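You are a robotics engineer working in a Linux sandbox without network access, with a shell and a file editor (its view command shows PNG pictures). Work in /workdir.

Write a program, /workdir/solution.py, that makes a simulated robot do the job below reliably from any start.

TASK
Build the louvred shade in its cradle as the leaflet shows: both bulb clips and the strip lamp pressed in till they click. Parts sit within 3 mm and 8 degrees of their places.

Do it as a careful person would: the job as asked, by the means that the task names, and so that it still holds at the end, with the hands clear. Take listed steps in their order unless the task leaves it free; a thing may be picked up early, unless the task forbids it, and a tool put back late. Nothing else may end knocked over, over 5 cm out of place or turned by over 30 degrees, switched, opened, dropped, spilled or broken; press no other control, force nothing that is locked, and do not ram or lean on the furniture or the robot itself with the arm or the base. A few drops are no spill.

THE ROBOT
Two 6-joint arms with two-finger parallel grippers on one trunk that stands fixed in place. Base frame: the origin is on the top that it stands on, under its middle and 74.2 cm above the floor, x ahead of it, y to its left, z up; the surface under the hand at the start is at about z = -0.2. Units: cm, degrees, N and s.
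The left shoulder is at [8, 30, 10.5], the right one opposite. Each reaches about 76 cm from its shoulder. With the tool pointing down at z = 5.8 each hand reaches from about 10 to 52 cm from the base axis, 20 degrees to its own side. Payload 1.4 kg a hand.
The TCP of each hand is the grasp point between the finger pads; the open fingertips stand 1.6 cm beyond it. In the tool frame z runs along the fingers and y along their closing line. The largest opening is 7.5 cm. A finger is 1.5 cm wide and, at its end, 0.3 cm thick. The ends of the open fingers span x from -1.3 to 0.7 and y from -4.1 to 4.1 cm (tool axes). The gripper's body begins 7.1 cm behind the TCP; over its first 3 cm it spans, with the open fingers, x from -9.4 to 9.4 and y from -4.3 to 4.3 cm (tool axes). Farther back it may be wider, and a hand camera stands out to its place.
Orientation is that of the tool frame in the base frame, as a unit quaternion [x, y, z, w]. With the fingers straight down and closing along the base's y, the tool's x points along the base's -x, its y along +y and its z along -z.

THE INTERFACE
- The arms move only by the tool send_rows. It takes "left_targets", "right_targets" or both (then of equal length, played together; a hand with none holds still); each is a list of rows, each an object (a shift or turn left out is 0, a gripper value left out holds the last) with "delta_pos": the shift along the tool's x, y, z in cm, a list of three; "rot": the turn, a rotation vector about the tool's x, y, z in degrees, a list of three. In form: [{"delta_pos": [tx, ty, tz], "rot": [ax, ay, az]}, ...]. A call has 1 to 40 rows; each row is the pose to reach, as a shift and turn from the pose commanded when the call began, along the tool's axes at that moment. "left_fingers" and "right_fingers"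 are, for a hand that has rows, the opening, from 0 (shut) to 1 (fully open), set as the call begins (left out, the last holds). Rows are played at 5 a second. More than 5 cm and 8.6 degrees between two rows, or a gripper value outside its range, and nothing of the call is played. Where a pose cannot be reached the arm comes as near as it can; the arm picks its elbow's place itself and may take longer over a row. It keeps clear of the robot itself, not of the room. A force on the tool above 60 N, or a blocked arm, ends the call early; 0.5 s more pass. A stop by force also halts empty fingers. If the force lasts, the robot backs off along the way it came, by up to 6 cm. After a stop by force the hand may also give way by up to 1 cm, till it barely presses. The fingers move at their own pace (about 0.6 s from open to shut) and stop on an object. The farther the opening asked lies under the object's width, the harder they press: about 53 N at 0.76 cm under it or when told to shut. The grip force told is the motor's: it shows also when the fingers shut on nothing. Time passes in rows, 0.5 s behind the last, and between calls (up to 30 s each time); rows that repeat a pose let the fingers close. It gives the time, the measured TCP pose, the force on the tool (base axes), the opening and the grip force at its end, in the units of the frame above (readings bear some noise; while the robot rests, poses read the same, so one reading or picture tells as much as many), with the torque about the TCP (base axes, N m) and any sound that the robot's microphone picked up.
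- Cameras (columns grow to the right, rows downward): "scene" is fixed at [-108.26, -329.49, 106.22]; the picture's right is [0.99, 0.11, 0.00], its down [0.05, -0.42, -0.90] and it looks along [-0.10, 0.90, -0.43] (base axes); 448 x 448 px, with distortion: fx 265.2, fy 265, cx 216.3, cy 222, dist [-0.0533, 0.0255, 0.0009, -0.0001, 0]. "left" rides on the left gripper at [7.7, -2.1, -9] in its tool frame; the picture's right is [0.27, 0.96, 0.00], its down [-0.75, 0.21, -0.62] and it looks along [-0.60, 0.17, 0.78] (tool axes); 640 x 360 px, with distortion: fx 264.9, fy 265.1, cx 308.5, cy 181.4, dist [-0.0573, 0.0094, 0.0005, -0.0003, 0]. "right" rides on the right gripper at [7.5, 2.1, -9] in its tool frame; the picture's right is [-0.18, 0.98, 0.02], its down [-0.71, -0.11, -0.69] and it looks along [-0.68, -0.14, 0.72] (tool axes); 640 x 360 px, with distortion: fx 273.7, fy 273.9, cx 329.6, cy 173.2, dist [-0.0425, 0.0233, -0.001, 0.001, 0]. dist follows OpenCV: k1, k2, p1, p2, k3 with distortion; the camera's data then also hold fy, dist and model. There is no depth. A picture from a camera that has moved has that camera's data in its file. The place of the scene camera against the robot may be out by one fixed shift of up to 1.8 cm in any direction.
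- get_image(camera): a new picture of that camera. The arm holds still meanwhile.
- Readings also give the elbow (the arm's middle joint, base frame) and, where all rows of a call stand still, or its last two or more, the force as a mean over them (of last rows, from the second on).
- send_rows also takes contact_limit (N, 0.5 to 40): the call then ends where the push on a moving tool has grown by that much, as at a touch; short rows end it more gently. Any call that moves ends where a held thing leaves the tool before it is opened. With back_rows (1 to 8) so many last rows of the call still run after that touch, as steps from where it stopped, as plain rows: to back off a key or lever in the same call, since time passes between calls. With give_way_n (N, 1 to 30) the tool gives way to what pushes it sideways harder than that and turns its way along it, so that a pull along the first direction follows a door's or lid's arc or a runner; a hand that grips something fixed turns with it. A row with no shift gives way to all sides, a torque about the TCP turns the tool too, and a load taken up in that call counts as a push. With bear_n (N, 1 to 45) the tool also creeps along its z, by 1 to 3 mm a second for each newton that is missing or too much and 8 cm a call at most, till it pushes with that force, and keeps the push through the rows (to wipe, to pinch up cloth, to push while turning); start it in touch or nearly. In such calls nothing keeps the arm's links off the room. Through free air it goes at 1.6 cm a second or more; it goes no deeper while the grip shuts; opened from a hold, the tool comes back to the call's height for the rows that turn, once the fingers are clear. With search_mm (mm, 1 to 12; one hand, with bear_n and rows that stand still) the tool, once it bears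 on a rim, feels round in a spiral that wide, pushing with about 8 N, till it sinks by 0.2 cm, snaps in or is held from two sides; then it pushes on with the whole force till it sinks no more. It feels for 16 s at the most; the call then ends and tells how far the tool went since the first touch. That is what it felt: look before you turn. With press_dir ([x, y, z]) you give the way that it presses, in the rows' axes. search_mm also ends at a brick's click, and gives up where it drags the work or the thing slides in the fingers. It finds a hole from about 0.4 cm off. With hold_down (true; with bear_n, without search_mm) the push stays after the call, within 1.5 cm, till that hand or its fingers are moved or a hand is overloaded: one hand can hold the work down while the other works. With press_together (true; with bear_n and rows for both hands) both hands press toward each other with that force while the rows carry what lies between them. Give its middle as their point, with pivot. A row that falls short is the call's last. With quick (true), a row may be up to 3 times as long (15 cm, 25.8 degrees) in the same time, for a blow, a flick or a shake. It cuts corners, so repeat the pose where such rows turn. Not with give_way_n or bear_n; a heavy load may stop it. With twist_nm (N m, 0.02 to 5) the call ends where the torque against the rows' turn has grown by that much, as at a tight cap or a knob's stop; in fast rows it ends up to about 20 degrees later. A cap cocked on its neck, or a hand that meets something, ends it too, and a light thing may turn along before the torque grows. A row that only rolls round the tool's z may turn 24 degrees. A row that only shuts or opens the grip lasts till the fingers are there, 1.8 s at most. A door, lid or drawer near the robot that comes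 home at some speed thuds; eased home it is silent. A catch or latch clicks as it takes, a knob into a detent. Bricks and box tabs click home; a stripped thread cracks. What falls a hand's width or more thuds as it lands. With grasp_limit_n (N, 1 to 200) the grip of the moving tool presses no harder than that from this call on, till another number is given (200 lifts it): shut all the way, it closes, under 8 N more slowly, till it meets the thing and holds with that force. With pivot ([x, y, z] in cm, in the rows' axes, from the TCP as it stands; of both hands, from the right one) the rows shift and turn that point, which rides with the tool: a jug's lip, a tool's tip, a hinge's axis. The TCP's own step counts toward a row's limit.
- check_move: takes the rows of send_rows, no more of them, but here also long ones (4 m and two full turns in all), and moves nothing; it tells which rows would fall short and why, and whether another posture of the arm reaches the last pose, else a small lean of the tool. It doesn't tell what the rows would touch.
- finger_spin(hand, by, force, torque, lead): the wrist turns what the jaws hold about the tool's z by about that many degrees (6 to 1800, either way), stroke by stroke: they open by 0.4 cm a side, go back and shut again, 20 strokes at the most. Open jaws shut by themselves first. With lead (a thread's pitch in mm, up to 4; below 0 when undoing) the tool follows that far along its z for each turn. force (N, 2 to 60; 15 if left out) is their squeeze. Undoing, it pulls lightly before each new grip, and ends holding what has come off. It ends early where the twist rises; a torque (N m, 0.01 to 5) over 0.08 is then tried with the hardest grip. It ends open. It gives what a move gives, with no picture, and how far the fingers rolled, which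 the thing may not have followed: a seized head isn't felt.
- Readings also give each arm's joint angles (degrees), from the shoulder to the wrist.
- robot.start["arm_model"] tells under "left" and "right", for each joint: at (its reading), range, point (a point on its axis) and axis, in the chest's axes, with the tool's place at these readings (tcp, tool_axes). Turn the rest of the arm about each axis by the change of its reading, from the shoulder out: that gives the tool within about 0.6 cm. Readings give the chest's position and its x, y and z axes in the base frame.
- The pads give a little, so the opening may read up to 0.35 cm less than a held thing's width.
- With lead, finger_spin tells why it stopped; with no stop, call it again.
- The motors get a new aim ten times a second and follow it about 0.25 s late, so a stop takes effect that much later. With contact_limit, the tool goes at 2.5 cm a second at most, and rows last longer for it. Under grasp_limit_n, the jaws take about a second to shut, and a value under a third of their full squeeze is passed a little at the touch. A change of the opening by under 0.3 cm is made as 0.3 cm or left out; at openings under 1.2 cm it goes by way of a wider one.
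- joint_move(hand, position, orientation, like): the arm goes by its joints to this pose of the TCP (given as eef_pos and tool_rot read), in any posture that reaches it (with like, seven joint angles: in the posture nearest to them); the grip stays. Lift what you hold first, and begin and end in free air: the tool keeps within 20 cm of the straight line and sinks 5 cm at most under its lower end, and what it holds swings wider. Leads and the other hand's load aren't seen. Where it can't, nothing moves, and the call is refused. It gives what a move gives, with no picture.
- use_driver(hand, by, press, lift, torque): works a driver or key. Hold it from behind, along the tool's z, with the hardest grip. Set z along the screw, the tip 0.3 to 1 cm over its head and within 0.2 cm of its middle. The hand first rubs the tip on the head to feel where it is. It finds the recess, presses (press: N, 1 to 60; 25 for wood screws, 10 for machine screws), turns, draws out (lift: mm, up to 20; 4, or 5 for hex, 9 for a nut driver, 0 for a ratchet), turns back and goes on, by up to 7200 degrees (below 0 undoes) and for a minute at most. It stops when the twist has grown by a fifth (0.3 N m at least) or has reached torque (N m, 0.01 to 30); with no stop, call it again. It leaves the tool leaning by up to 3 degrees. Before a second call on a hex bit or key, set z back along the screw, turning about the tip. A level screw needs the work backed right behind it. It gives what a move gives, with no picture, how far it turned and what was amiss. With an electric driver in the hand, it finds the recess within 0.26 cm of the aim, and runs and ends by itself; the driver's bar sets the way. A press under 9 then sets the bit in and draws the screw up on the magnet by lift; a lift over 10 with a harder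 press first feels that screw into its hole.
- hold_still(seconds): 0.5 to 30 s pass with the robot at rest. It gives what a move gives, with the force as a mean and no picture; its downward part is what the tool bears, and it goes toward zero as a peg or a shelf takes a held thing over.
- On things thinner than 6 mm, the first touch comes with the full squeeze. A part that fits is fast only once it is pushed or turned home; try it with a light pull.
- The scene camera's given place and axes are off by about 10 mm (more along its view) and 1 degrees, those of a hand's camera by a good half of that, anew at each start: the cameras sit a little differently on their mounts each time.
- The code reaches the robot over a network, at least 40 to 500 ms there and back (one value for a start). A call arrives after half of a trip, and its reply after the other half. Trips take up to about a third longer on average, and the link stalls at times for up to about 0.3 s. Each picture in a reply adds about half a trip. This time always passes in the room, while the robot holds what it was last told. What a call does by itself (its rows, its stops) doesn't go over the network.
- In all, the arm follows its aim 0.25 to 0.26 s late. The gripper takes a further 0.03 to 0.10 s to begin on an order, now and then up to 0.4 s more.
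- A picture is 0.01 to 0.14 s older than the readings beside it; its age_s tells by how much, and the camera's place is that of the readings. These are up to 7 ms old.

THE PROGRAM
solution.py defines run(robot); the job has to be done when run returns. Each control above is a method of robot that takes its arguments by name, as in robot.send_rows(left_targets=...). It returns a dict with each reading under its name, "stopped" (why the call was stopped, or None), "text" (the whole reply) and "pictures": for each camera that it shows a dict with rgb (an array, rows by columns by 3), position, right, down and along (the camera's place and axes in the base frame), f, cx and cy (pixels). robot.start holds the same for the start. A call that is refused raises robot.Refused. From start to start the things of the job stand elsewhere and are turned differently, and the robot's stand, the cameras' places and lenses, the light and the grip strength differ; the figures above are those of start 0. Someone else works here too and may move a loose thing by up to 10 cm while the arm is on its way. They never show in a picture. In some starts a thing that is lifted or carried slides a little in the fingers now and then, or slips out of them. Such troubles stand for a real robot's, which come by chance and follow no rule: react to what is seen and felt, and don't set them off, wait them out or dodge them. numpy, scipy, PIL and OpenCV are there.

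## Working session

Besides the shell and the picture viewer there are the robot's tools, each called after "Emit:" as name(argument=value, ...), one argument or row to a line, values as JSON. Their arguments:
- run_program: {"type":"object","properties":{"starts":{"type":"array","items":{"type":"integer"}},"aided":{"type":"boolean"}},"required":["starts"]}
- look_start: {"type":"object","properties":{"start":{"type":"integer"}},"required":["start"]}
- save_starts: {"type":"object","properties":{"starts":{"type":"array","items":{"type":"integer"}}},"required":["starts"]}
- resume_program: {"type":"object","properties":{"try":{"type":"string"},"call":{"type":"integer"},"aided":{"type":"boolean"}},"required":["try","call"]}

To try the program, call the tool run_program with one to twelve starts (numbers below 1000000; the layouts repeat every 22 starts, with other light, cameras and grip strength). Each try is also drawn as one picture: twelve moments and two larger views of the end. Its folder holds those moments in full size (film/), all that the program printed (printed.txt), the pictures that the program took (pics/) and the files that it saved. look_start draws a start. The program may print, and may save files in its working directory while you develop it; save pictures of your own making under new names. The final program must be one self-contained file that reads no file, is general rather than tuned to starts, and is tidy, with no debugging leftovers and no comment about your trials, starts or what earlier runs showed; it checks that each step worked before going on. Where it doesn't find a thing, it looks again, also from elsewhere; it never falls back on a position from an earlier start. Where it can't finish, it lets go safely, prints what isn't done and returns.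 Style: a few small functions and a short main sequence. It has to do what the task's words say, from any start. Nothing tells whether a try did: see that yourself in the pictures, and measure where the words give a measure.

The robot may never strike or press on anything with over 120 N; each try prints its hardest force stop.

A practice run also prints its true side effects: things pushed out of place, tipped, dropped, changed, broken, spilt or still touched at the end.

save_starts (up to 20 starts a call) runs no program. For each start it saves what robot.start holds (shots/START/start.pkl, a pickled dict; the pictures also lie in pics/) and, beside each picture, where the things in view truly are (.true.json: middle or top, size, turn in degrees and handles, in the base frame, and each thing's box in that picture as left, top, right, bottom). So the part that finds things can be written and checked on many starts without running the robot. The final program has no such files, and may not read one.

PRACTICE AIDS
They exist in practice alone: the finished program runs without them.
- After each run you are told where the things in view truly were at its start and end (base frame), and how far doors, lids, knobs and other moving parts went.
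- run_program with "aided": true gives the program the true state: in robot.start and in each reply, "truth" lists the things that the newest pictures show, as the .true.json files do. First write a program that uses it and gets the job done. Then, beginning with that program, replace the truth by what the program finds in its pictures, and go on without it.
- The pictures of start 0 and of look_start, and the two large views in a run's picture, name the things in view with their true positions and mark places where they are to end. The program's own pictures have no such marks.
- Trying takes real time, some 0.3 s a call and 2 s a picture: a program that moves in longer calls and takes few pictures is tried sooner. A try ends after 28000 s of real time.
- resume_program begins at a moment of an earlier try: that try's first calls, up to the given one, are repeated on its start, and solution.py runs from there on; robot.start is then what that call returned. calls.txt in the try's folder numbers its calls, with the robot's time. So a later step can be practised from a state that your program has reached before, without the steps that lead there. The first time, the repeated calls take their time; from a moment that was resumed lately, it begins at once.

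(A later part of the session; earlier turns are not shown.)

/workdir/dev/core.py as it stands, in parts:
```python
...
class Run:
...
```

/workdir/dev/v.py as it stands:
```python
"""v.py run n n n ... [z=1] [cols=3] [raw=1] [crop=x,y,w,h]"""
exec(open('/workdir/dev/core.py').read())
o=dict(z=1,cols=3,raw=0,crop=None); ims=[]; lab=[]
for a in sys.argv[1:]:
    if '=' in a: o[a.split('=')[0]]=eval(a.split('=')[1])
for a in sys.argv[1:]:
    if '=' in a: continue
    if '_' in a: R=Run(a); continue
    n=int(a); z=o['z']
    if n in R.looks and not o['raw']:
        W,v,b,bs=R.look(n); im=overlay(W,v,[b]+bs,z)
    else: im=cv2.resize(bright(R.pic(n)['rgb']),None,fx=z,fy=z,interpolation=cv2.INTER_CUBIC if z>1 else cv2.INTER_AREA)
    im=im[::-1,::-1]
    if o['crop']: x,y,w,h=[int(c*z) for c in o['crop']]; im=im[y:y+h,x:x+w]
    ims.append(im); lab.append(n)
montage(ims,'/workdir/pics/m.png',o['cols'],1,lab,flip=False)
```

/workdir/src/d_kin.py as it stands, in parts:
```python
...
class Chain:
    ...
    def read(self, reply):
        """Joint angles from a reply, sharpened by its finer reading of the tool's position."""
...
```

```bash
cd /workdir && cat src/c_parts.py | sed -n 1,120p; sed -n 135,160p runs/047_start221/calls.txt | cut -c1-200; cat dev/core.py | head -80
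```

```text
# ---------------------------------------------------------------- the kit at scale 1, and the robot's body

PIN_X, CHEEK_X, LOUVRE_XS = 11.0, 13.11, (-8, -4.8, -1.6, 1.6, 4.8, 8)
RIM, SLOT_FLOOR, PIN_TOP = 5.58, 4.37, 1.52


def trough_shape():
    """A floor with two pins, two bends, and two walls whose rims are slotted for the plates."""
    arc = [(np.sin(a), np.cos(a)) for a in np.radians(np.arange(0, 91, 18))]
    bend = [slab((-14, 14), [(1.85 + r * s, 2.35 - r * c) for s, c in pair for r in (2.35, 2.05)])
            for pair in zip(arc, arc[1:])]
    wall = (3.9, 4.2)
    teeth = [box(xs, wall, (SLOT_FLOOR, RIM))
             for xs in ((-1.435, 1.435), (1.765, 4.635), (4.965, 7.835), (8.165, 12.645), (13.575, 14))]
    pin = np.vstack([circle(PIN_X, 0, z, r) for z, r in ((0.3, 0.29), (1.2, 0.29), (PIN_TOP, 0.17))])
    return Shape([box((-14, 14), (-1.85, 1.85), (0, 0.3)), *mirrored('xy', *teeth[1:]), *mirrored('x', pin),
                  *mirrored('y', *bend, box((-14, 14), wall, (2.35, SLOT_FLOOR)), teeth[0])])


def cradle_shape():
    """A board with four posts and two end stops."""
    post = slab((7.42, 9.59), [(4.31, 1.03), (5.59, 1.03), (5.59, 4.47), (4.59, 4.47), (4.31, 3.93)])
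    stop = slab((-2.38, 2.38), [(14.12, 1.03), (15.2, 1.03), (15.2, 3.07), (14.4, 3.07), (14.12, 2.52)])
    return Shape([box((-15.2, 15.2), (-5.59, 5.59), (0, 1.03)), *mirrored('xy', post),
                  *mirrored('x', stop[:, [1, 0, 2]])],
                 [circle(x, y, 1.03, 0.315) for x in (-12.52, 0, 12.52) for y in (-4.6, 4.6)])


def plate(thickness, *halves):
    """An upright plate made of the given half outlines and their mirror images."""
    return Shape([np.vstack(mirrored('y', slab((-thickness / 2, thickness / 2), half))) for half in halves])


def finger_shape(direction):
    cuts = [box(xs, ys, [z]) * [1, direction, 1] for z, xs, ys in (
        (1.35, (-0.58, 0.59), (-0.05, 0.28)), (-1.27, (-2.98, 0.6), (0.09, 0.75)),
        (-4.95, (-6.35, 0.6), (0.3, 2.29)), (-5, (-8.8, 0.6), (0.4, 2.3)), (-7.1, (-9.2, 0.6), (0.4, 2.5)))]
    return Shape([np.vstack(cuts[:2]), np.vstack(cuts[1:3])], plain=[np.vstack(cuts[2:])])


def pinches(point, axis, width, depth, tilts, cost=0):
    """Grips that close along an axis of a part, with the fingertips reaching depth beyond the point."""
    upright = {'x': turn('z', 90), 'y': np.eye(4), 'z': turn('z', 90) @ turn('x', 90)}[axis]
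    return [Grip(pose(point) @ upright @ turn('y', 180 + tilt) @ turn('z', flip) @ shift(z=depth - FINGER_TIP),
                 width, cost + (abs(tilt) if len(tilts) < 12 else 0) / 3) for tilt in tilts for flip in (0, 180)]


def plate_grips(thickness, height, aside):
    """Grips by the faces, for fitting a plate, and by the edges, aside from the middle, for one that lies flat."""
    faces = [g for y in (0, -1.5, 1.5) for g in pinches((0, y, height - 1), 'x', thickness, 1, LEANING, 14 * abs(y))]
    edges = [g for y in (-aside, aside) for g in pinches((0, y, height / 2), 'z', height, thickness / 3, LEANING)]
    return faces + [g._replace(pose=turn('z', yaw) @ g.pose, cost=3 * g.cost) for g in edges for yaw in (0, 180)]


Grip = collections.namedtuple('Grip', 'pose width cost')


class Kind:
    """A sort of thing: its shape and colour, how it may lie, how it is gripped, and turns that leave it the same."""

    def __init__(self, name, shape, warmth=(), lightness=(0, 9), rests=(), grips=(), rolls=(0,)):
        self.name, self.shape, self.warmth, self.lightness, self.grips = name, shape, warmth, lightness, grips
        self.rests = [lying(shape, T) for T in (np.eye(4), *rests)]
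        self.twins = [turn('z', yaw) @ turn('x', roll) for yaw in (0, 180) for roll in rolls]


FINGER_TIP = 1.4
LEANING, ALL_ROUND = range(-40, 41, 10), range(-180, 180, 10)
ON_A_FACE = turn('y', 90), turn('y', -90)
NEUTRAL, WARM = (-0.09, 0.1), (0.05, 1)

TROUGH = Kind('trough', trough_shape(), WARM,
              grips=[g for y in (-4.05, 4.05) for g in pinches((0, y, RIM - 1), 'y', 0.3, 1.4, LEANING)])
REFLECTOR = Kind('reflector', Shape(
    [box((-12.4, 12.4), (-1.6, 1.6), (0, 0.1)),
     *mirrored('y', slab((-9.5, 9.5), [(1.6, 0), (2.49, 1.26), (2.39, 1.32), (1.53, 0.1)]))],
    mirrored('x', circle(PIN_X, 0, 0.1, 0.35))), NEUTRAL, (1.2, 9),
    grips=[g._replace(cost=g.cost + 3 * abs(x * np.sign(g.pose[0, 0]) - 6))
           for x in (-6, 0, 6) for g in pinches((x, 0, 1.26), 'y', 4.98, 0.5, LEANING)]
    + [g._replace(pose=turn('z', yaw) @ shift(0, 2.44, 1.29) @ turn('x', -35) @ g.pose)
       for yaw in (0, 180) for g in pinches((0, 0, 0), 'y', 0.1, 1, LEANING, 70)])
CLIP = Kind('clip', Shape(
    [box((-0.88, 0.88), (-1.38, 1.38), (0, 1.32)), *mirrored('y', box((-0.88, 0.88), (0.7, 1.38), (1.32, 2.87)))],
    step=0.1), NEUTRAL, (0.1, 2.2), [turn('y', 90), turn('x', 90), turn('x', 180)],
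    pinches((0, 0, 1.6), 'y', 2.76, 0.45, ALL_ROUND, 5) + pinches((0, 0, 1.6), 'y', 2.76, 0.7, (-10, 0, 10))
    + pinches((0, 0, 0.8), 'x', 1.76, 0.45, ALL_ROUND, 25)
    + [g for y in (-0.9, 0.9) for g in pinches((0, y, 1.43), 'z', 2.87, 0.45, ALL_ROUND, 30)])
LAMP = Kind('lamp', Shape([rod((-9.8, 0.8), (-9.43, 1.25), (9.43, 1.25), (9.8, 0.8)),
                           *mirrored('x', rod((9.8, 0.6), (11.57, 0.6)))]), NEUTRAL, (1.2, 9),
            [turn('y', 4), turn('y', 8)],
            [Grip(turn('x', roll) @ g.pose, g.width, g.cost + abs(roll) / 8) for roll in LEANING
             for x in (-3.5, 0, 3.5) for g in pinches((x, 0, 0), 'y', 2.5, 0.85 - abs(roll) / 90, LEANING, 7 * abs(x))],
            range(-50, 51, 10))
LAMP.rests.append(shift(z=2))
CHEEK = Kind('cheek', plate(0.78, [(4.68, 4.02), (4.68, 5.92), (4.05, 6.55)],
                            [(1.87, 0), (2.82, 0.25), (3.52, 0.95), (3.77, 1.9), (3.77, 4.02)]), WARM,
             rests=ON_A_FACE, grips=plate_grips(0.78, 6.55, 1.6))
LOUVRE = Kind('louvre', plate(0.2, [(4.68, 0.42), (4.68, 2.58), (4.4, 2.86)], [(3.63, 0), (3.83, 0.42)]), WARM,
              rests=ON_A_FACE, grips=plate_grips(0.2, 2.86, 2.5))
CRADLE = Kind('cradle', cradle_shape(), WARM)
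RACK = Kind('rack', Shape([box((-12, 12), (-4, 4), (0, 0.4)), *mirrored('y', box((-12, 12), (2.5, 3.5), (0.4, 1.6)))]))
RACK_SLOTS = {CHEEK: (-10.5, 10.5), LOUVRE: (-7.5, -4.5, -1.5, 1.5, 4.5, 7.5)}
FULL_RACK = Kind('rack', Shape(RACK.shape.solids + [solid + [x, 0, 0.41] for kind, xs in RACK_SLOTS.items()
                                                    for x in xs for solid in kind.shape.solids]), WARM)
PACKET = Kind('packet', Shape([box((-5, 5), (-2.4, 2.4), (0, 2.8))]), (-1, -0.13), rests=[turn('x', 90), turn('y', 90)])
# Things to keep off: the row of easels before the back wall, a side wall, the mast with the arms' feet, a parked arm.
EASEL = Kind('easel', Shape([], plain=[box((-90, 90), (19, 60), (0, 90))] + [
    slab(xs, [(0.3, 0), (19, 26), (60, 0)]) for xs in ((-90, -44), (-23.5, 23.5), (44, 90))]))
WALL = Kind('wall', Shape([], plain=[box((0, 40), (-90, 90), (0, 90))]))
FEET = Kind('feet', Shape([], plain=[
    column(-1.75, 0, 7.3, 10), column(-1.75, 0, 6.3, 70),
    *mirrored('y', box((1.5, 11), (18.5, 41.5), (0, 2)), column(6, 30, 6, 16))]))
IDLE_ARM = Shape([], plain=[box((-16, 28), (-7.5, 7.5), (0, 45))])
HAND = {1: finger_shape(1), -1: finger_shape(-1),
        0: Shape([], plain=[box((-9.4, 0.6), (-5, 5), (-8.8, -6.3)), box((-8.5, -1.5), (-3, 3), (-20, -8.8))])}
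WRIST_MOTOR = Shape([], plain=[box((-9.7, 3.5), (-3.5, 3.5), (-3.5, 10.8))])
LOWER_ARM = Shape([], plain=[box((-3, 3), (-3, 3), (-3, 25))])
CAMERA = Shape([], plain=[box((-1.4, 1.4), (-1.4, 1.4), (-2.4, 0.6))])


135 275.5 s send_rows
136 277.6 s send_rows
137 279.3 s send_rows
138 280.8 s send_rows
139 287.1 s send_rows
140 288.6 s send_rows
141 290.2 s send_rows
142 291.7 s send_rows
143 298.0 s send_rows
144 299.5 s send_rows
145 301.2 s send_rows
146 302.7 s send_rows
147 309.0 s send_rows
148 310.7 s send_rows
149 312.4 s send_rows
150 313.9 s send_rows
151 315.6 s send_rows
152 317.7 s send_rows
153 319.4 s send_rows
154 321.7 s send_rows
155 321.9 s get_image
156 322.1 s get_image
157 327.9 s send_rows
158 329.4 s send_rows
159 329.6 s get_image
160 332.6 s send_rows
import sys,pickle,time,glob,os,json; sys.path.insert(0,'/workdir/dev')
os.environ.setdefault('OPENBLAS_NUM_THREADS','1')
from show import *
for f in sorted(glob.glob('/workdir/src/*.py'))+['/workdir/dev/rec.py']: exec(compile(open(f).read(),f,'exec'))
DEV={}; Arm.post=None; Plan.__new__.__defaults__=(None,)
def stream(f):
    f=open(f,'rb'); L=[]
    while True:
        try: L.append(pickle.load(f))
        except Exception: return L
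def readlog(run): return stream(f'{run}/log.pkl')
def getpic(run,L,n,side):
    p=dict(L[n][2]['pictures'][side]); k=sum(side in e[2]['pictures'] for e in L[n+1:]); fs=sorted(glob.glob(f'{run}/pics/*_{side}.png'),key=lambda f:int(os.path.basename(f).split('_')[0])); p['rgb']=cv2.imread(fs[-1-k])[...,::-1].copy(); return p
class Run:
    def __init__(s,name):
        s.d=glob.glob(f'/workdir/runs/{name}*')[0] if not os.path.isdir(f'/workdir/runs/{name}') else f'/workdir/runs/{name}'; s.L=readlog(s.d); s.looks=dict(stream(s.d+'/looks.pkl'))
        m=__import__('re').search(r"'call': (\d+)",open(s.d+'/solution.py').read()); s.n0=int(m[1]) if m else 0
    def pic(s,n):
        side=list(s.L[n-s.n0][2]['pictures'])[0]; return getpic(s.d,s.L,n-s.n0,side)
    def look(s,n):
        W,side,pic,po,body,beside=loads(s.looks[n]); return W,View(side,s.pic(n),po),body,list(beside)
    def ck(s,i): return loads(open(glob.glob(f'{s.d}/ck{i}_*.pkl')[0],'rb').read())
def survey_of(name):
    R=Run(name); b=R.ck(0); views=[]
    for n,side,po,wob in pickle.load(open(R.d+'/survey.pkl','rb')):
        v=View(side,R.pic(n),po,b.arms[SIDES.index(side)].white); v.wobble=wob; v.n=n; views.append(v)
    th=[]
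    for e in R.L[:n+1]:
        for t in e[2].get('truth') or []:
            if not any(t['name']==o['name'] and norm(np.array(t['centre'])-o['centre'])<.6 for o in th): th.append(t)
    return R,b,views,th
def crop_to(W,v,things,im,z,pad=25):
    uv=np.vstack([v.pixels(apply(inv(W.pose(v))@W.sized_pose(t),t.shape.corners)) for t in things]); lo=np.clip(uv.min(0)-pad,0,v.size-20)*z; hi=np.clip(uv.max(0)+pad,20,v.size)*z
    return im[int(lo[1]):int(hi[1]),int(lo[0]):int(hi[0])]
def at_look(name,n):
    """(run, bench, fitting) as they were after the look n"""
    R=Run(name); i=max(int(f.split('/ck')[1].split('_')[0]) for f in glob.glob(R.d+'/ck*') if int(f.split('_')[-1][:-4])<n); b=R.ck(i)
    W,v,body,_=R.look(n); w=b.world; mp=dict(zip(W.bodies,w.bodies)); x,P,st=W.save(); w.restore((x,P,[(mp.get(p,p),h,s) for p,h,s in st])); w.note(W.postures)
    for a in b.arms: a.reading,a.torque,a.gap=W.postures[a.side]
    f=Fitting(b,b.parts[i],SEATS[i]); a=b.arms[SIDES.index(v.side)]; f.plan=Plan(0,a,min(f.part.kind.grips,key=lambda g:abs(g.width*w.scale-a.gap))._replace(width=a.gap),None,4,None); f.view=v
    return R,b,f
def views_between(R,b,a,z):
    """all views taken between two calls, with postures rebuilt from the control log"""
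    C=stream(R.d+'/ctl.pkl'); out=[]
    for n in range(a,z+1):
        if R.L[n][0]!='get_image': continue
        po={}
        for arm in b.arms:
            c=[c for c in C if c['side']==arm.side and c['n']<n][-1]
            po[arm.side]=(c['r'],c['w']-STIFFNESS*(c['aims'][-1]-c['r']),R.L[c['n']][2][arm.side+'_finger_gap'])
        side=R.L[n][1]['camera']; v=View(side,R.pic(n),po,b.arms[SIDES.index(side)].white); v.n=n; out.append(v)
    return out
def tile(im,w=380,h=300):
    s=min(w/im.shape[1],h/im.shape[0]); im=cv2.resize(im,None,fx=s,fy=s,interpolation=cv2.INTER_AREA); c=np.zeros((h,w,3),np.uint8); c[:im.shape[0],:im.shape[1]]=im[:h,:w]; return c
class Replay:
    """a robot that gives the recorded replies"""
    class Refused(Exception): pass
    def __init__(s,name): s.d='/workdir/runs/'+name; s.L=readlog(s.d); s.n=0; s.start=s.reply(0)
    def reply(s,n):
        r=dict(s.L[n][2])
        if s.L[n][0] in('start','get_image'): r['pictures']={k:getpic(s.d,s.L,n,k) for k in r['pictures'] if k in SIDES}
        return r
    def __getattr__(s,name):
        if name.startswith('__'): raise AttributeError(name)
        def call(**kw):
            s.n+=1; assert s.L[s.n][0]==name,(s.n,name,s.L[s.n][0]); return s.reply(s.n)
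        return call
def first_views(name):
    Arm.look,Arm.play=_look,_play
    b=Bench(Replay(name)); return b,b.look_round()
```

```bash
cd /workdir && cat > dev/t70.py <<'EOF'
"""t70.py run a b: gap, squeeze, eef pos, truth of reflector per call"""
exec(open('/workdir/dev/core.py').read())
R=Run(sys.argv[1]); a,b=map(int,sys.argv[2:4]); side=sys.argv[4] if len(sys.argv)>4 else 'right'; key=sys.argv[5] if len(sys.argv)>5 else 'reflector'
for n in range(a,b+1):
    nm,kw,r=R.L[n-R.n0][:3]
    t=[(t['centre']) for t in r.get('truth') or [] if key in t['name']]
    if nm=='get_image': print(n,'img',kw,t); continue
    print(n,nm,kw.get(side+'_fingers') and round(kw[side+'_fingers']*7.5,2),'gap',r[side+'_finger_gap'],'sq',r[side+'_grip_force'],r[side+'_eef_pos'],r[side+'_wrist_force'],r['stopped'],t)
EOF
python dev/t70.py 047_start221 134 168; python dev/t70.py 047_start229 114 140
```

```text
134 send_rows None gap 4.46 sq 57.7 [37.94, -6.29, 4.59] [1.5, 1.6, -0.3] None [[37.3, -1.7, 3.2]]
135 send_rows None gap 4.46 sq 58.5 [37.95, -6.33, 4.62] [0.4, 1.1, -0.2] None [[37.3, -1.7, 3.2]]
136 send_rows None gap 4.46 sq 57.9 [37.82, -6.45, 3.66] [-0.6, -0.4, -1.1] None [[37.2, -1.9, 2.2]]
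137 send_rows None gap 4.46 sq 58.1 [37.85, -6.46, 3.62] [5.6, 3.7, 0.2] None [[37.2, -2.0, 2.1]]
138 send_rows None gap 4.46 sq 57.9 [37.89, -6.59, 3.52] [-0.8, 0.8, -0.3] None [[37.2, -2.0, 2.1]]
139 send_rows 5.01 gap 4.51 sq 0.1 [37.87, -6.54, 3.53] [0.0, 0.3, 1.7] None [[37.2, -2.0, 2.0]]
140 send_rows 4.21 gap 4.46 sq 25.1 [37.89, -6.54, 3.53] [2.2, 1.1, 0.7] None [[37.2, -2.0, 2.0]]
141 send_rows None gap 4.46 sq 25.4 [37.86, -6.52, 3.73] [-0.2, -0.1, -3.1] None [[37.3, -1.9, 2.1]]
142 send_rows None gap 4.46 sq 25.6 [37.88, -6.48, 3.64] [3.1, 2.1, 0.5] None [[37.3, -1.9, 2.1]]
143 send_rows 5.01 gap 4.6 sq 0.1 [37.9, -6.52, 3.64] [-0.1, -0.4, 2.2] None [[37.3, -1.9, 1.5]]
144 send_rows 4.3 gap 4.46 sq 18.1 [37.91, -6.53, 3.64] [0.3, -0.2, 0.1] None [[37.3, -1.9, 1.5]]
145 send_rows None gap 4.46 sq 17.6 [37.89, -6.6, 3.75] [0.5, 0.1, -3.7] None [[37.2, -1.9, 1.5]]
146 send_rows None gap 4.46 sq 17.9 [37.9, -6.46, 3.66] [1.6, 1.0, 0.6] None [[37.2, -1.9, 1.5]]
147 send_rows 5.01 gap 4.6 sq 0.1 [37.88, -6.5, 3.65] [-1.3, -0.8, 1.8] None [[37.3, -1.9, 1.5]]
148 send_rows 4.3 gap 4.46 sq 17.7 [37.89, -6.46, 3.66] [0.9, 0.6, 0.1] None [[37.3, -1.9, 1.5]]
149 send_rows None gap 4.46 sq 17.8 [37.92, -6.52, 3.9] [0.9, 1.6, -2.4] None [[37.3, -1.9, 1.7]]
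150 send_rows None gap 4.46 sq 18.0 [37.92, -6.48, 3.82] [1.3, 1.4, -0.4] None [[37.3, -1.9, 1.7]]
151 send_rows 5.01 gap 4.74 sq 0.2 [37.92, -6.47, 3.82] [1.4, 1.0, 0.9] None [[37.3, -1.9, 1.5]]
152 send_rows 4.44 gap 4.39 sq 55.2 [37.92, -6.47, 3.82] [3.2, 2.0, 0.1] None [[37.3, -1.9, 1.5]]
153 send_rows None gap 4.39 sq 54.6 [37.87, -6.5, 3.95] [2.6, 0.7, -3.0] None [[37.3, -1.9, 1.5]]
154 send_rows None gap 4.39 sq 54.8 [37.93, -6.81, 7.77] [-0.3, 0.2, -3.3] None [[37.2, -2.0, 5.3]]
155 img {'camera': 'left'} [[37.2, -2.0, 5.3]]
156 img {'camera': 'right'} [[37.2, -2.0, 5.3]]
157 send_rows None gap 4.39 sq 55.1 [31.86, 2.65, 21.74] [-0.8, -0.1, 0.8] None [[37.5, 3.7, 20.7]]
158 send_rows 0.0 gap 4.39 sq 54.8 [31.91, 2.69, 21.37] [-2.4, -0.1, 0.5] None [[37.6, 3.8, 20.3]]
159 img {'camera': 'right'} [[37.6, 3.8, 20.3]]
160 send_rows None gap 4.39 sq 54.8 [36.56, 3.7, 23.67] [4.8, 4.0, 1.8] None [[42.0, 2.5, 20.6]]
161 send_rows 0.0 gap 4.39 sq 55.2 [36.56, 3.71, 23.67] [5.2, 3.3, 2.1] None [[42.0, 2.5, 20.6]]
162 img {'camera': 'right'} [[42.0, 2.5, 20.6]]
163 send_rows None gap 4.39 sq 55.4 [41.88, -5.87, 19.6] [4.4, 2.5, 1.4] None [[46.4, -8.9, 16.5]]
164 send_rows 0.0 gap 4.39 sq 54.6 [41.88, -5.87, 19.6] [4.4, 1.8, 1.5] None [[46.4, -8.9, 16.5]]
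165 img {'camera': 'right'} [[46.4, -8.9, 16.5]]
166 send_rows None gap 4.39 sq 55.2 [36.92, 8.34, 23.57] [-3.9, -4.6, -3.6] None [[42.2, 5.5, 20.5]]
167 send_rows 0.0 gap 4.39 sq 55.2 [36.93, 8.33, 23.56] [-3.3, -4.7, -2.3] None [[42.2, 5.5, 20.5]]
168 img {'camera': 'right'} [[42.2, 5.5, 20.5]]
114 send_rows None gap 4.97 sq 59.9 [34.07, -9.45, 4.67] [0.7, 1.7, -1.0] None [[34.3, -3.8, 3.2]]
115 send_rows None gap 4.97 sq 60.3 [33.91, -9.65, 3.68] [-1.3, -1.5, -0.9] None [[34.1, -4.0, 2.1]]
116 send_rows None gap 4.97 sq 59.8 [33.87, -9.63, 3.54] [5.4, 3.6, -0.1] None [[34.1, -4.1, 1.9]]
117 send_rows None gap 4.97 sq 59.9 [33.86, -9.73, 3.46] [1.3, 0.3, -0.3] None [[34.1, -4.1, 1.9]]
118 send_rows 5.52 gap 5.11 sq 0.1 [33.82, -9.73, 3.46] [-1.5, -1.8, 0.1] None [[34.1, -4.1, 1.5]]
119 send_rows 4.81 gap 4.97 sq 18.1 [33.81, -9.73, 3.46] [-0.9, -1.8, -0.6] None [[34.1, -4.1, 1.5]]
120 send_rows None gap 4.97 sq 18.4 [33.8, -9.72, 3.57] [0.3, 1.1, -2.3] None [[34.1, -4.1, 1.5]]
121 send_rows None gap 4.97 sq 18.4 [33.8, -9.73, 3.48] [0.1, -1.3, 0.0] None [[34.1, -4.1, 1.5]]
122 send_rows 5.52 gap 5.11 sq 0.0 [33.8, -9.75, 3.48] [-1.9, -1.5, 0.0] None [[34.1, -4.1, 1.5]]
123 send_rows 4.81 gap 4.97 sq 18.4 [33.81, -9.71, 3.5] [0.2, 0.5, 0.6] None [[34.1, -4.1, 1.5]]
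124 send_rows None gap 4.97 sq 18.5 [33.8, -9.74, 3.65] [0.0, 0.6, -2.0] None [[34.1, -4.1, 1.5]]
125 send_rows None gap 4.97 sq 18.5 [33.82, -9.77, 3.57] [0.0, -1.0, -1.3] None [[34.1, -4.1, 1.5]]
126 send_rows 5.52 gap 5.18 sq 0.1 [33.82, -9.78, 3.58] [-0.7, -0.8, -0.1] None [[34.1, -4.1, 1.5]]
127 send_rows 4.88 gap 5.0 sq 7.8 [33.82, -9.78, 3.58] [-0.7, -0.3, -0.3] None [[34.1, -4.1, 1.5]]
128 send_rows None gap 5.0 sq 7.8 [33.8, -9.81, 3.68] [-0.1, 0.8, -3.1] None [[34.1, -4.1, 1.5]]
129 send_rows None gap 5.0 sq 7.7 [33.83, -9.78, 3.56] [-1.1, -0.2, 0.5] None [[34.1, -4.1, 1.5]]
130 send_rows 5.52 gap 5.18 sq 0.1 [33.83, -9.78, 3.56] [-0.4, 0.2, -1.4] None [[34.1, -4.1, 1.5]]
131 send_rows 4.88 gap 5.0 sq 7.3 [33.83, -9.78, 3.56] [-0.7, -0.8, 0.3] None [[34.1, -4.1, 1.5]]
132 send_rows None gap 5.0 sq 7.2 [33.83, -9.85, 3.68] [0.2, 0.2, -2.8] None [[34.1, -4.1, 1.5]]
133 send_rows None gap 5.0 sq 7.8 [33.73, -10.12, 7.3] [-1.0, 0.9, -3.8] None [[33.9, -4.3, 5.0]]
134 img {'camera': 'left'} [[33.9, -4.3, 5.0]]
135 img {'camera': 'right'} [[33.9, -4.3, 5.0]]
136 send_rows None gap 4.75 sq 0.0 [29.3, -32.12, 14.49] [-1.1, -0.5, -0.5] stopped in row 8 (right hand): the held thing left the tool; the commanded pose is now the measured one [[35.6, -22.5, 3.3]]
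137 send_rows None gap 4.75 sq 0.1 [41.44, 5.78, 25.06] [-6.2, -3.9, -4.8] None [[35.6, -22.5, 3.3]]
138 send_rows 0.0 gap 0.0 sq 40.9 [41.51, 5.89, 25.24] [-5.0, -2.0, -2.4] None [[35.6, -22.5, 3.3]]
139 img {'camera': 'right'} [[35.6, -22.5, 3.3]]
140 send_rows None gap 0.0 sq 40.4 [36.27, 8.33, 13.63] [5.3, 2.6, 1.0] None [[35.6, -22.5, 3.3]]
```

```bash
cd /workdir && python dev/v.py 047_start221 128 155 156 159 162 165 168 047_start229 134 135 raw=1 cols=3 z=0.8
```

```text
(no output)
```

View /workdir/pics/m.png

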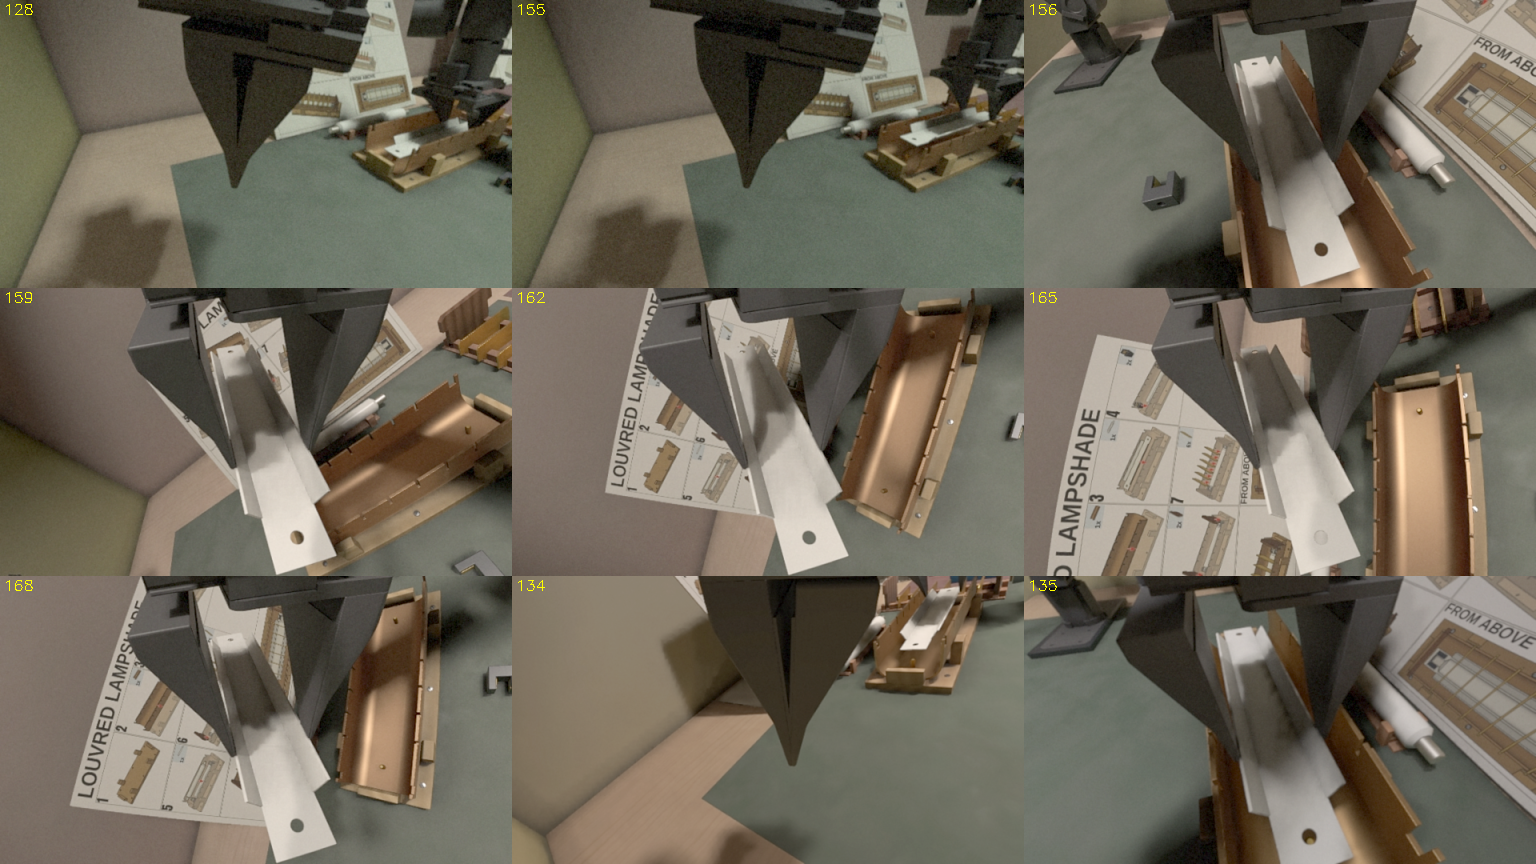

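```bash
cd /workdir && sed -n '/^def tint/,$p' src/i_find.py; grep -n "FOUND\b.*=\|CERTAIN.*=" src/i_find.py | head; cat src/j_move.py | sed -n '/^def travel/,$p'
```

```text
def tint(world, views, body):
    """How warm (red against blue) the body's place looks, and how light its dull and its gleaming parts are."""
    shape, colours = body.shape, [np.zeros((0, 3))]
    blend = np.random.default_rng(0).dirichlet(np.full(len(shape.solids[0]), 0.3), 25)
    points = apply(world.pose(body), blend @ shape.solids[0] * world.size(body))
    for view in views:
        seen = points[unhidden(world, view, body, points)]
        if len(seen):
            colours.append(sample(view.rgb, view.pixels(apply(inv(world.pose(view)), seen))) / view.grey)
    colours = np.vstack(colours)
    if len(colours) < 8:
        return 0, 0, 0
    warmth = (colours[:, 0] - colours[:, 2]) / (colours.sum(1) + 0.05)
    return np.median(warmth), *np.percentile(colours.mean(1), (25, 70))


def is_toppled(world, body):
    return body.kind in RACK_SLOTS and world.pose(body)[2, 2] < 0.9


def hides_its_gap(body, T):
    """Whether it is a clip that looks like a plain block from above, so that it may lie another way round than in T."""
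    return body.kind is CLIP and max(abs(T[2, 0]), T[2, 2]) < 0.7


def clashes(world, body, doubt=0):
    """Whether the body lies inside another, well inside a keep-off zone, or where another of its kind is."""
    skin, middle = apply(world.sized_pose(body), body.shape.skin), world.middle(body)
    for other in set(world.located()) - {body}:
        lined_up = abs(world.pose(other)[:, 0] @ world.pose(body)[:, 0]) > 0.9
        if other.shape is RACK.shape and body.kind in RACK_SLOTS and lined_up:
            continue    # the rack's shape leaves out its slots
        points = apply(np.linalg.inv(world.sized_pose(other)), middle[None] if other.kind is FEET else skin)
        if (other.shape.clearance(points, 0) + doubt < (-0.35 if len(other.shape.points) else -1.5)
                or other.kind is body.kind and norm(world.middle(other) - middle) + doubt < 0.9):
            return True
    return middle[0] < -6


def best_views(world, views, body, count):
    """The views that show most of the body, near by and well lit."""
    points, worth = apply(world.sized_pose(body), body.shape.skin[::len(body.shape.skin) // 20]), {}
    for view in views:
        local = apply(inv(world.pose(view)), points)
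        light = view.lighting(view.pixels(local))
        worth[view] = np.mean(unhidden(world, view, body, points) * light) ** 2 / norm(local).mean()
    return sorted((view for view in views if worth[view]), key=worth.get)[-count:]


def has_its_colour(world, views, body):
    kind, (warmth, dull, gleam) = body.kind, tint(world, views, body)
    return kind.warmth[0] < warmth < kind.warmth[1] and gleam > kind.lightness[0] and dull < kind.lightness[1]


def likeness(world, views, body):
    """The support of the body's edges; nothing if its colour is wrong or it lies inside something."""
    if not has_its_colour(world, views, body) or clashes(world, body):
        return 0
    support, *ends = world.supports(views, body)
    if body.shape.radius < 4:
        return support * min(0.4 + 0.15 * len(views), 1)
    # Any straight edge suits a long thing's side, so its ends count more; and any corner suits a plate's one end.
    return (support + 2 * (min(ends) if is_toppled(world, body) else np.mean(ends))) / 3


def choose(world, body, views, guesses, spread, least, tries=8):
    """Fits the body from each plausible guess (pose, scale). Keeps the best and gives its likeness, if over least."""
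    start, results = world.save(), []
    for T, scale in guesses:
        world.restore(start)
        body.size = scale if body.size else None
        world.put(body, None, T, spread)
        near = not clashes(world, body, spread[2]) and best_views(world, views, body, 7)
        if near and has_its_colour(world, near, body):
            world.fit(near, [body])
            results.append((likeness(world, near, body), world.save()))
            scores = [score for score, _ in results]
            if sum(1 if score else 0.3 for score in scores) >= (tries if max(scores) > CERTAIN else max(tries, 25)):
                break
    score, state = max(results, key=lambda r: r[0], default=(0, start))
    log_found(world, body, score, least, state)
    world.restore(state if score > least else start)
    return score * (score > least)


def laid_flat(world, body, T):
    """The pose in which the body would come to rest on the table from the pose T."""
    rest = max(body.kind.rests, key=lambda R: R[2, :3] @ T[2, :3])
    x, y, _ = apply(T, body.shape.middle * world.size(body))
    return shift(x, y) @ turn('z', untwist(T @ inv(rest))[5]) @ scaled(rest, world.size(body))


def lies_flat(world, body):
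    off = untwist(inv(laid_flat(world, body, world.pose(body))) @ world.pose(body))
    return body.kind is not LAMP and norm(off[:3]) < 0.35 and np.radians(norm(off[3:])) * body.shape.radius < 0.5


def is_hidden(world, view, body):
    return unhidden(world, view, body, apply(world.sized_pose(body), body.shape.skin)).mean() < 0.9 / body.shape.radius


def slides(body):
    """Shifts along the body's length, which only its ends give away."""
    return [pose(d * body.shape.axis) for d in (-0.8, 0.8, -1.6, 1.6, -2.4, 2.4) if body.shape.radius > 4]


def track(world, views, body, spreads, frame=None, beside=()):
    """Refits a body and those beside it to fresh views. Tells whether the body is seen.

    It is taken to have moved, by the small or the large spread or along its length, only if that fits clearly better.
    """
    start, results, (small, large) = world.save(), [], spreads
    showing = [view for view in views if not is_hidden(world, view, body)] or views[:1]
    guesses = [(0, np.eye(4), 0 * small, FINE), (0.04, np.eye(4), small, FINE), (0.08, np.eye(4), large, COARSE)]
    for doubt, slide, spread, blurs in guesses + [(0.1, slide, large, COARSE[1:]) for slide in slides(body)]:
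        if len(results) >= len(guesses) and max(score for score, _ in results) > CERTAIN + 0.05:
            break
        world.restore(start)
        world.move(body, slide)
        world.loosen(body, spread, frame)
        world.fit(views, [body, *beside] if results or body.parent not in SIDES else beside, blurs)
        support = np.mean([world.support([view], body) for view in showing])
        for view in views:
            world.adopt(view)
        results.append((support - doubt, world.save()))
    score, state = max(results, key=lambda r: r[0])
    world.restore(state if score > SEEN else results[0][1] if beside else start)
    log_view(world, views, body, beside, [r[0] for r in results], start)
    return score > SEEN


4:FOUND = 0.27    # the likeness from which a thing counts as seen
6:CERTAIN = 0.38    # and from which a search ends
def travel(arm, goal, gap=None):
    """Moves the arm to the joint angles goal. The fingers open to gap on the way, but shut only there."""
    opens = gap is not None and gap > arm.gap + 0.1
    if abs(goal - arm.q).max() > 1 or opens:
        arm.follow(Space(arm).route(goal, gap if opens else arm.gap), gap=gap if opens else None)
    if gap is not None and gap < arm.gap - 0.25:
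        arm.grip(gap)


def park(arm):
    if abs(arm.q - arm.rest).max() > 5 and not arm.post:
        travel(arm, arm.rest, None if arm.held else 0)


def sightings(view, mask, cameras, points):
    """How well a camera like that of the view sees each point (columns) through a mask from each pose (rows)."""
    local = apply_each(np.linalg.inv(cameras), points)
    free = sample(mask, view.pixels(local)) * view.shows(local)
    return free * (cameras[:, 2, 3:] / norm(local)) ** 2 * np.minimum(1, 28 / norm(local))


def scan(arms, points, views, most):
    """Adds views until the points have been seen several times."""
    world, views, choices, worth = arms[0].world, list(views), [], []
    random = np.random.default_rng([int(arm.reply['clock']) for arm in arms])
    for arm in arms:
        pool = random.uniform([-95, -28, 60, 35, -40, -105], [95, 40, 130, 82, 40, 105], (1200, 6))
        tools = world.base(arm.side) @ np.array([arm.chain.tool(q) for q in pool])
        high = tools[:, 2, 3] > 12
        choices += [(arm, q) for q in pool[high]]
        worth.append(sightings(arm.model, arm.model.edges.free, tools[high] @ world.mount(arm.side), points))
    worth, chosen, spaces = np.vstack(worth), [], {arm: Space(arm) for arm in arms}
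    seen = sum(sightings(view, edges_of(world, view).lit, world.pose(view)[None], points)[0] for view in views) / 100
    while len(chosen) < most and (gain := (worth * np.exp(-seen)).mean(1)).max() > 0.015:
        i = gain.argmax()
        arm, q = choices[i]
        if spaces[arm].clearances([q], 0, 3).min() > 2.5:
            chosen.append(choices[i])
            seen = seen + worth[i]
        worth[i] = 0
    log('scan', len(chosen), np.percentile(seen, [0, 10, 50]))
    for arm, q in sorted(chosen, key=lambda c: (c[0].side, c[1][5])):
        with contextlib.suppress(Trouble):
            park(arm.other)
            travel(arm, q, 0)
            views.append(arm.look())
    return views
```

```bash
cd /workdir && grep -n "===" runs/047_start226/log.txt; sed -n '/=== 6 /,$p' runs/047_start226/log.txt | cut -c1-170 | head -40; cat runs/047_start226/printed.txt | grep -v "^[0-9]" | uniq -c | tail
```

```text
26:69 === 0 trough cpu 79
43:97 === 1 reflector cpu 83
60:124 === 2 clip cpu 85
106:186 === 3 clip cpu 93
152:251 === 4 lamp cpu 102
171:275 === 5 cheek cpu 104
188:310 === 6 cheek cpu 106
231:574 === 6 cheek cpu 170
310 === 6 cheek cpu 106
310 plan 0 right 27.30 27.30 2.84 [36.54 -15.67 1.72 -0.1 0.5 94.6] cpu 106
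312   view cheek [0.35 0.42 0.40] 0.32 []
312 seen [-0.07 0.15 -0.09 0.7 0.9 0.7]
314   view cheek [0.27 0.40 0.06] 0.30 []
317 grip [-0.04 0.97 0.14 -3.4 -0.2 -0.2] 0.78 0.84
318 load 1.94
321 TROUBLE it is stuck
321 scan 8 [2.28 2.67 4.20]
338 find cheek 0.66 0.38 [52.68 -23.84 3.90]
338 TROUBLE there is no way to move it
338 scan 7 [2.02 2.58 3.46]
352 find cheek 0.58 0.38 [52.68 -23.82 3.88]
352 TROUBLE there is no way to move it
352 scan 16 [0.19 1.56 2.75]
386 find cheek 0.69 0.27 [52.63 -23.78 3.97]
386 TROUBLE there is no way to move it
386 scan 7 [1.92 2.68 3.63]
400 find cheek 0.54 0.38 [52.74 -23.83 3.87]
400 TROUBLE there is no way to move it
400 scan 8 [1.88 2.98 3.39]
416 find cheek 0.60 0.38 [52.82 -23.85 3.80]
416 TROUBLE there is no way to move it
416 scan 15 [0.94 1.80 2.98]
448 find cheek 0.62 0.27 [52.81 -23.81 3.97]
448 TROUBLE there is no way to move it
448 scan 8 [1.98 2.33 4.18]
464 find cheek 0.66 0.38 [52.78 -23.87 3.94]
464 TROUBLE there is no way to move it
464 scan 7 [1.83 2.62 3.68]
478 find cheek 0.69 0.38 [52.78 -23.89 3.89]
478 TROUBLE there is no way to move it
478 scan 15 [0.78 1.72 2.99]
510 find cheek 0.64 0.27 [52.75 -23.90 3.97]
510 TROUBLE there is no way to move it
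510 scan 8 [2.12 2.54 3.59]
526 find cheek 0.65 0.38 [52.87 -23.87 3.89]
526 TROUBLE there is no way to move it
526 scan 8 [1.89 2.72 3.52]
542 find cheek 0.63 0.38 [52.79 -23.90 3.92]
      1 cheek: it is stuck
     17 cheek: there is no way to move it
      1 cheek: it is not where it was
      5 cheek: there is no way to move it
      1 Stopped, because the cheek would not go in.
      1 Not fitted: cheek, louvre, louvre, louvre, louvre, louvre, louvre
```

```bash
cd /workdir && python dev/t70.py 047_start226 310 322 right cheek; python dev/v.py 047_start226 312 314 323 325 327 329 cols=3 z=0.8; cat src/k_plan.py; sed -n '1,/^def travel/p' src/j_move.py
```

```text
310 img {'camera': 'right'} [[35.1, 13.9, 4.9], [54.2, -22.2, 3.6]]
311 send_rows 2.84 gap 2.86 sq 0.1 [56.17, -22.89, 11.65] [-0.9, 0.4, 0.1] None [[35.1, 13.9, 4.9], [54.2, -22.2, 3.6]]
312 img {'camera': 'right'} [[35.1, 13.9, 4.9], [54.2, -22.2, 3.6]]
313 send_rows None gap 2.86 sq 0.2 [55.57, -22.33, 8.59] [-6.2, -0.7, -2.5] None [[35.1, 13.9, 4.9], [54.2, -22.2, 3.6]]
314 img {'camera': 'right'} [[35.1, 13.9, 4.9], [54.2, -22.2, 3.6]]
315 send_rows None gap 2.86 sq 0.1 [55.85, -22.71, 7.7] [7.4, 0.1, 0.7] None [[35.1, 13.9, 4.9], [54.5, -22.2, 3.7]]
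316 send_rows None gap 2.86 sq 0.0 [55.81, -22.64, 7.19] [10.2, 0.7, 0.9] None [[35.1, 13.9, 4.9], [54.5, -22.2, 3.7]]
317 send_rows 0.0 gap 0.78 sq 53.2 [55.29, -22.69, 7.07] [6.1, 0.4, 1.9] None [[35.1, 13.9, 4.9], [54.3, -22.2, 3.6]]
318 send_rows None gap 0.83 sq 53.1 [55.48, -22.45, 7.13] [-36.1, -2.2, -10.0] None [[35.1, 13.9, 4.9], [54.4, -22.2, 3.7]]
319 send_rows None gap 0.86 sq 53.1 [55.59, -22.42, 6.99] [-13.1, -1.7, 1.7] None [[35.1, 13.9, 4.9], [54.3, -22.2, 3.7]]
320 send_rows 1.93 gap 1.95 sq 0.0 [55.63, -22.4, 7.03] [-2.0, 0.2, -0.8] None [[35.1, 13.9, 4.9], [54.2, -22.2, 3.6]]
321 send_rows None gap 2.08 sq 6.6 [56.58, -22.64, 8.91] [-26.7, -0.9, -11.7] None [[35.1, 13.9, 4.9], [54.6, -22.2, 3.7]]
322 send_rows None gap 1.95 sq 0.0 [55.25, -25.56, 37.51] [6.7, 1.7, 5.2] None [[35.1, 13.9, 4.9], [54.6, -22.2, 3.7]]
# ---------------------------------------------------------------- choosing grips

# take: the tool's pose against the part before the fingers shut.
Plan = collections.namedtuple('Plan', 'cost arm grip take opening goal')


def strain(arm, tools, rise, least):
    """The cost of holding the tool at poses, with the least room for the joints, and of lifting it by rise."""
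    (q, _), (room, above) = arm.solve(np.array([tools, shift(z=rise) @ tools]))
    cost = 150 / np.maximum(np.minimum(room, above + 10), 6) + 3 * np.maximum(6 - room, 0) - np.minimum(above, 0)
    cost += 1.5 * np.maximum(q[:, 2] - 143, 0)    # a tightly folded arm may meet its own base
    cost += sum(20 * np.exp(-np.sum(((tools - T) / [0.6, 0.6, 0.6, 7]) ** 2, (1, 2))) for T in arm.snags)
    return np.where((room > least) & (above > -9), cost, np.inf)


def pick_room(space, T, width, slack):
    """The cost of the lack of room for taking something at the tool pose T, and the best opening."""
    path, room = space.arm.solve(np.array([shift(z=0.2) @ T, shift(z=0.8) @ T @ shift(z=-0.8), approach(T)]))
    costs = [(np.inf, 0)]
    for extra, risk in ((0.7, 12), (1.2, 3), (2, 0)):
        opening = min(width + extra, FULL_GAP)
        free = space.clearances(path, opening)[:5].min(1)
        fingers, rest = free[:2].min(), free[2:].min()
        if min(fingers - 0.03, rest - 0.4) < -slack or room.min() < -12 or space.is_between(T, opening):
            break
        costs.append((risk + 40 * max(0.4 - fingers, 0) + 15 * (ELBOW_ROOM - rest) + 150 * max(-fingers, 0), opening))
    return min(costs)


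def place_room(space, T, width, slack):
    free = space.clearances(space.arm.solve(np.array([T, approach(T)]))[0], width + 0.2)
    fingers, rest = free[:2, 0].min(), free[2:5].min()
    cost = 150 * max(0.2 - fingers, 0) + 15 * (ELBOW_ROOM - rest)
    return cost if min(fingers + 0.06, rest - 0.4) > -slack else np.inf


def best_plan(arms, part, T, goals, rise, slack, held=None, effort=40):
    """The cheapest way to take the part at T and hold it at one of the goals, given as (cost, pose); or None.

    held is the plan by which the part is in a hand already; slack is by how much the fingers may brush things.
    """
    world, options, picks, best = arms[0].world, [], {}, None
    grips = [Grip(scaled(g.pose, world.scale), g.width * world.scale, g.cost) for g in part.kind.grips]
    if held:
        arms, grips = [held.arm], [held.grip._replace(pose=inv(T) @ held.arm.tool)]
        picks[held.arm, 0] = 0, held.opening
    holds, spaces = np.array([g.pose for g in grips]), {arm: Space(arm, but=part) for arm in arms}
    fees, targets = map(np.array, zip(*goals))
    for arm in arms:
        outmost = np.vstack([HAND[0].corners, apply(world.mount(arm.side), CAMERA.corners)])
        taking = [0] if held else strain(arm, T @ holds, 3, -5 * (part.shape.radius < 8)) + [g.cost for g in grips]
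        for i in np.nonzero(np.isfinite(taking) & ((T @ holds)[:, 2, 2] < -0.55))[0]:
            tools = targets @ holds[i]
            lean = np.degrees(np.arccos(np.clip(-tools[:, 2, 2], -1, 1)))
            js = np.nonzero((lean < 56) & ((tools[:, 2, :3] @ outmost.T).min(1) + tools[:, 2, 3] > 0.5))[0]
            swing = abs(arm.solve(tools[js])[0] - arm.solve(T @ holds[i])[0]).max(1)
            costs = taking[i] + strain(arm, tools[js], rise, 3) + lean[js] / 5 + swing / 30 + fees[js]
            options += [(cost, arm, i, j) for cost, j in zip(costs, js) if cost < np.inf]
    for cost, arm, i, j in sorted(options, key=lambda o: o[0]):
        if best and (cost > best.cost or effort < 0):
            break
        if (arm, i) not in picks:
            picks[arm, i] = pick_room(spaces[arm], T @ holds[i], grips[i].width, slack)
        cost += picks[arm, i][0]
        if cost < (best.cost if best else np.inf):
            cost, effort = cost + place_room(spaces[arm], goals[j][1] @ holds[i], grips[i].width, slack), effort - 1
            if cost < (best.cost if best else np.inf):
                best = Plan(cost, arm, grips[i], inv(world.pose(part)) @ T @ holds[i], picks[arm, i][1], goals[j][1])
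    return best


def meeting_places(part):
    """Poses, as (cost, pose), in which one hand can hold a plate out aslant to the other."""
    return [(abs(yaw) / 10, shift(x, 0, 19) @ turn('z', yaw + side) @ turn('y', 45) @ pose(-part.shape.middle) @ twin)
            for x in (22, 28) for side in (-90, 90) for yaw in (-30, 0, 30) for twin in part.kind.twins]


def free_spots(space, part, points):
    """Those of the points on the table that are near the part and leave room for it, as (cost, point)."""
    room = space.around(CLIP.shape, np.array([pose(p) for p in points]), 7)
    cost = 2 * (7 - room) + norm(points - space.arm.world.middle(part)) / 6
    return [(cost[i], points[i]) for i in np.argsort(cost)[:40] if room[i] > min(part.shape.radius, 5)]


def resting_places(arms, part, points, rests):
    """Poses, as (cost, pose), in which the part can be set down in one of the rests, given as (cost, pose)."""
    space = Space(arms[0], but=part, alone=True)
    places = [(a + b, pose(point) @ turn('z', yaw) @ scaled(rest, space.arm.world.scale))
              for a, point in free_spots(space, part, points) for b, rest in rests for yaw in range(0, 360, 30)]
    if part.shape.radius < 5 or not places:
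        return places
    room = space.around(part.shape, np.array([T for _, T in places]), 1)
    return [place for place, free in zip(places, room) if free >= 1]


# ---------------------------------------------------------------- moving about without touching anything

ELBOW_ROOM = 1.5
Route = collections.namedtuple('Route', 'vias lack')


def bulk(arm, path, gap):
    """The solids of the hand, the lower arm and what is held, each with its poses along a path of joint angles."""
    world = arm.world
    links = world.base(arm.side) @ np.array([arm.chain.links(q) for q in path])
    tools = links[:, 5] @ pose(TOOL)
    solids = [(shape, tools @ shift(y=direction * gap / 2)) for direction, shape in HAND.items()]
    solids += [(CAMERA, tools @ world.mount(arm.side)), (WRIST_MOTOR, links[:, 3]), (LOWER_ARM, links[:, 2])]
    if arm.held:
        solids.append((arm.held.shape, tools @ inv(arm.tool) @ world.sized_pose(arm.held)))
    return solids


class Space:
    """The obstacles around one arm: the table, the things but for one, and the other arm."""

    def __init__(self, arm, but=None, alone=False):
        self.arm, world = arm, arm.world
        self.obstacles = [(b.shape, np.linalg.inv(world.sized_pose(b)))
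                          for b in world.located() if b is not but and b.parent not in SIDES]
        if not alone:
            self.obstacles.append((IDLE_ARM, turn('z', arm.rest[0]) @ pose(-arm.chain.base * [1, -1, 1])))
        if arm.other.post:
            self.obstacles += [(shape, np.linalg.inv(poses[0])) for shape, poses in bulk(arm.other, *arm.other.post)
                               if not (but and shape is but.shape)]

    def around(self, shape, poses, reach):
        return np.min([apart(shape, back @ poses, other, reach) for other, back in self.obstacles], 0)

    def is_between(self, tool, gap):
        """Whether fingers that shut at this tool pose would catch an obstacle."""
        line = apply(tool, box([0], np.linspace(-gap, gap, 80) / 2, [FINGER_TIP - 0.5]))
        return any(shape.clearance(apply(back, line), 1) < -0.05 for shape, back in self.obstacles)

    def clearances(self, path, gap, reach=ELBOW_ROOM):
        """The free room, up to reach, around each solid of the hand (rows) at each point of the path."""
        return np.array([np.minimum(self.around(shape, poses, reach), apply_each(poses, shape.corners)[..., 2].min(1))
                         for shape, poses in bulk(self.arm, path, gap)])

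    def route(self, goal, gap):
        """Joint angles to pass through to goal, with as much room on the way as at its ends.

        It tries ever higher arcs, then random detours, then changes to the best of these.
        """
        start, random, best = self.arm.q, np.random.default_rng(len(self.arm.snags)), None
        ends = self.clearances([start, goal], gap)
        for trial in range(400):
            vias = np.linspace(start, goal, 3) - np.eye(1, 6, 1) * min(7 * trial, 28) if trial < 60 else best.vias
            if trial > 4:
                sizes = min(trial / 15, 1.5) if trial < 60 else random.choice([0, 0.3, 1], (3, 1))
                vias = vias + random.normal(size=(3, 6)) * [15, 10, 12, 12, 8, 40] * sizes
                vias = np.clip(vias, LOWEST + 5, np.minimum(HIGHEST - 5, 155))
            vias[:, 1] = np.maximum(vias[:, 1], -40)
            corners = [start, *vias, goal]
            path = np.vstack([along(a, b, 4) for a, b in zip(corners, corners[1:])])
            need = np.min([ends[:, [i]] + norm(path - q) / 30 for i, q in enumerate((start, goal))], 0)
            lack = np.maximum(np.minimum(need, ELBOW_ROOM) - self.clearances(path, gap), 0)
            if lack.max() < 0.3 + min(trial, 60) / 100:
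                log('route', trial, lack.max()) if trial > 4 else 0
                return [*vias, goal] if trial else [goal]
            if not best or np.sum(lack ** 4) < np.sum(best.lack ** 4):
                best = Route(vias, lack)
        log('route', trial, best.lack.max())
        if best.lack.max() > 1.3:
            self.arm.snags.append(self.arm.chain.tool(goal))
            raise Trouble('there is no free way')
        return [*best.vias, goal]


def travel(arm, goal, gap=None):Traceback (most recent call last):
  File "/workdir/dev/v.py", line 12, in <module>
    else: im=cv2.resize(bright(R.pic(n)['rgb']),None,fx=z,fy=z,interpolation=cv2.INTER_CUBIC if z>1 else cv2.INTER_AREA)
                               ~~~~~^^^
  File "<string>", line 19, in pic
IndexError: list index out of range
```

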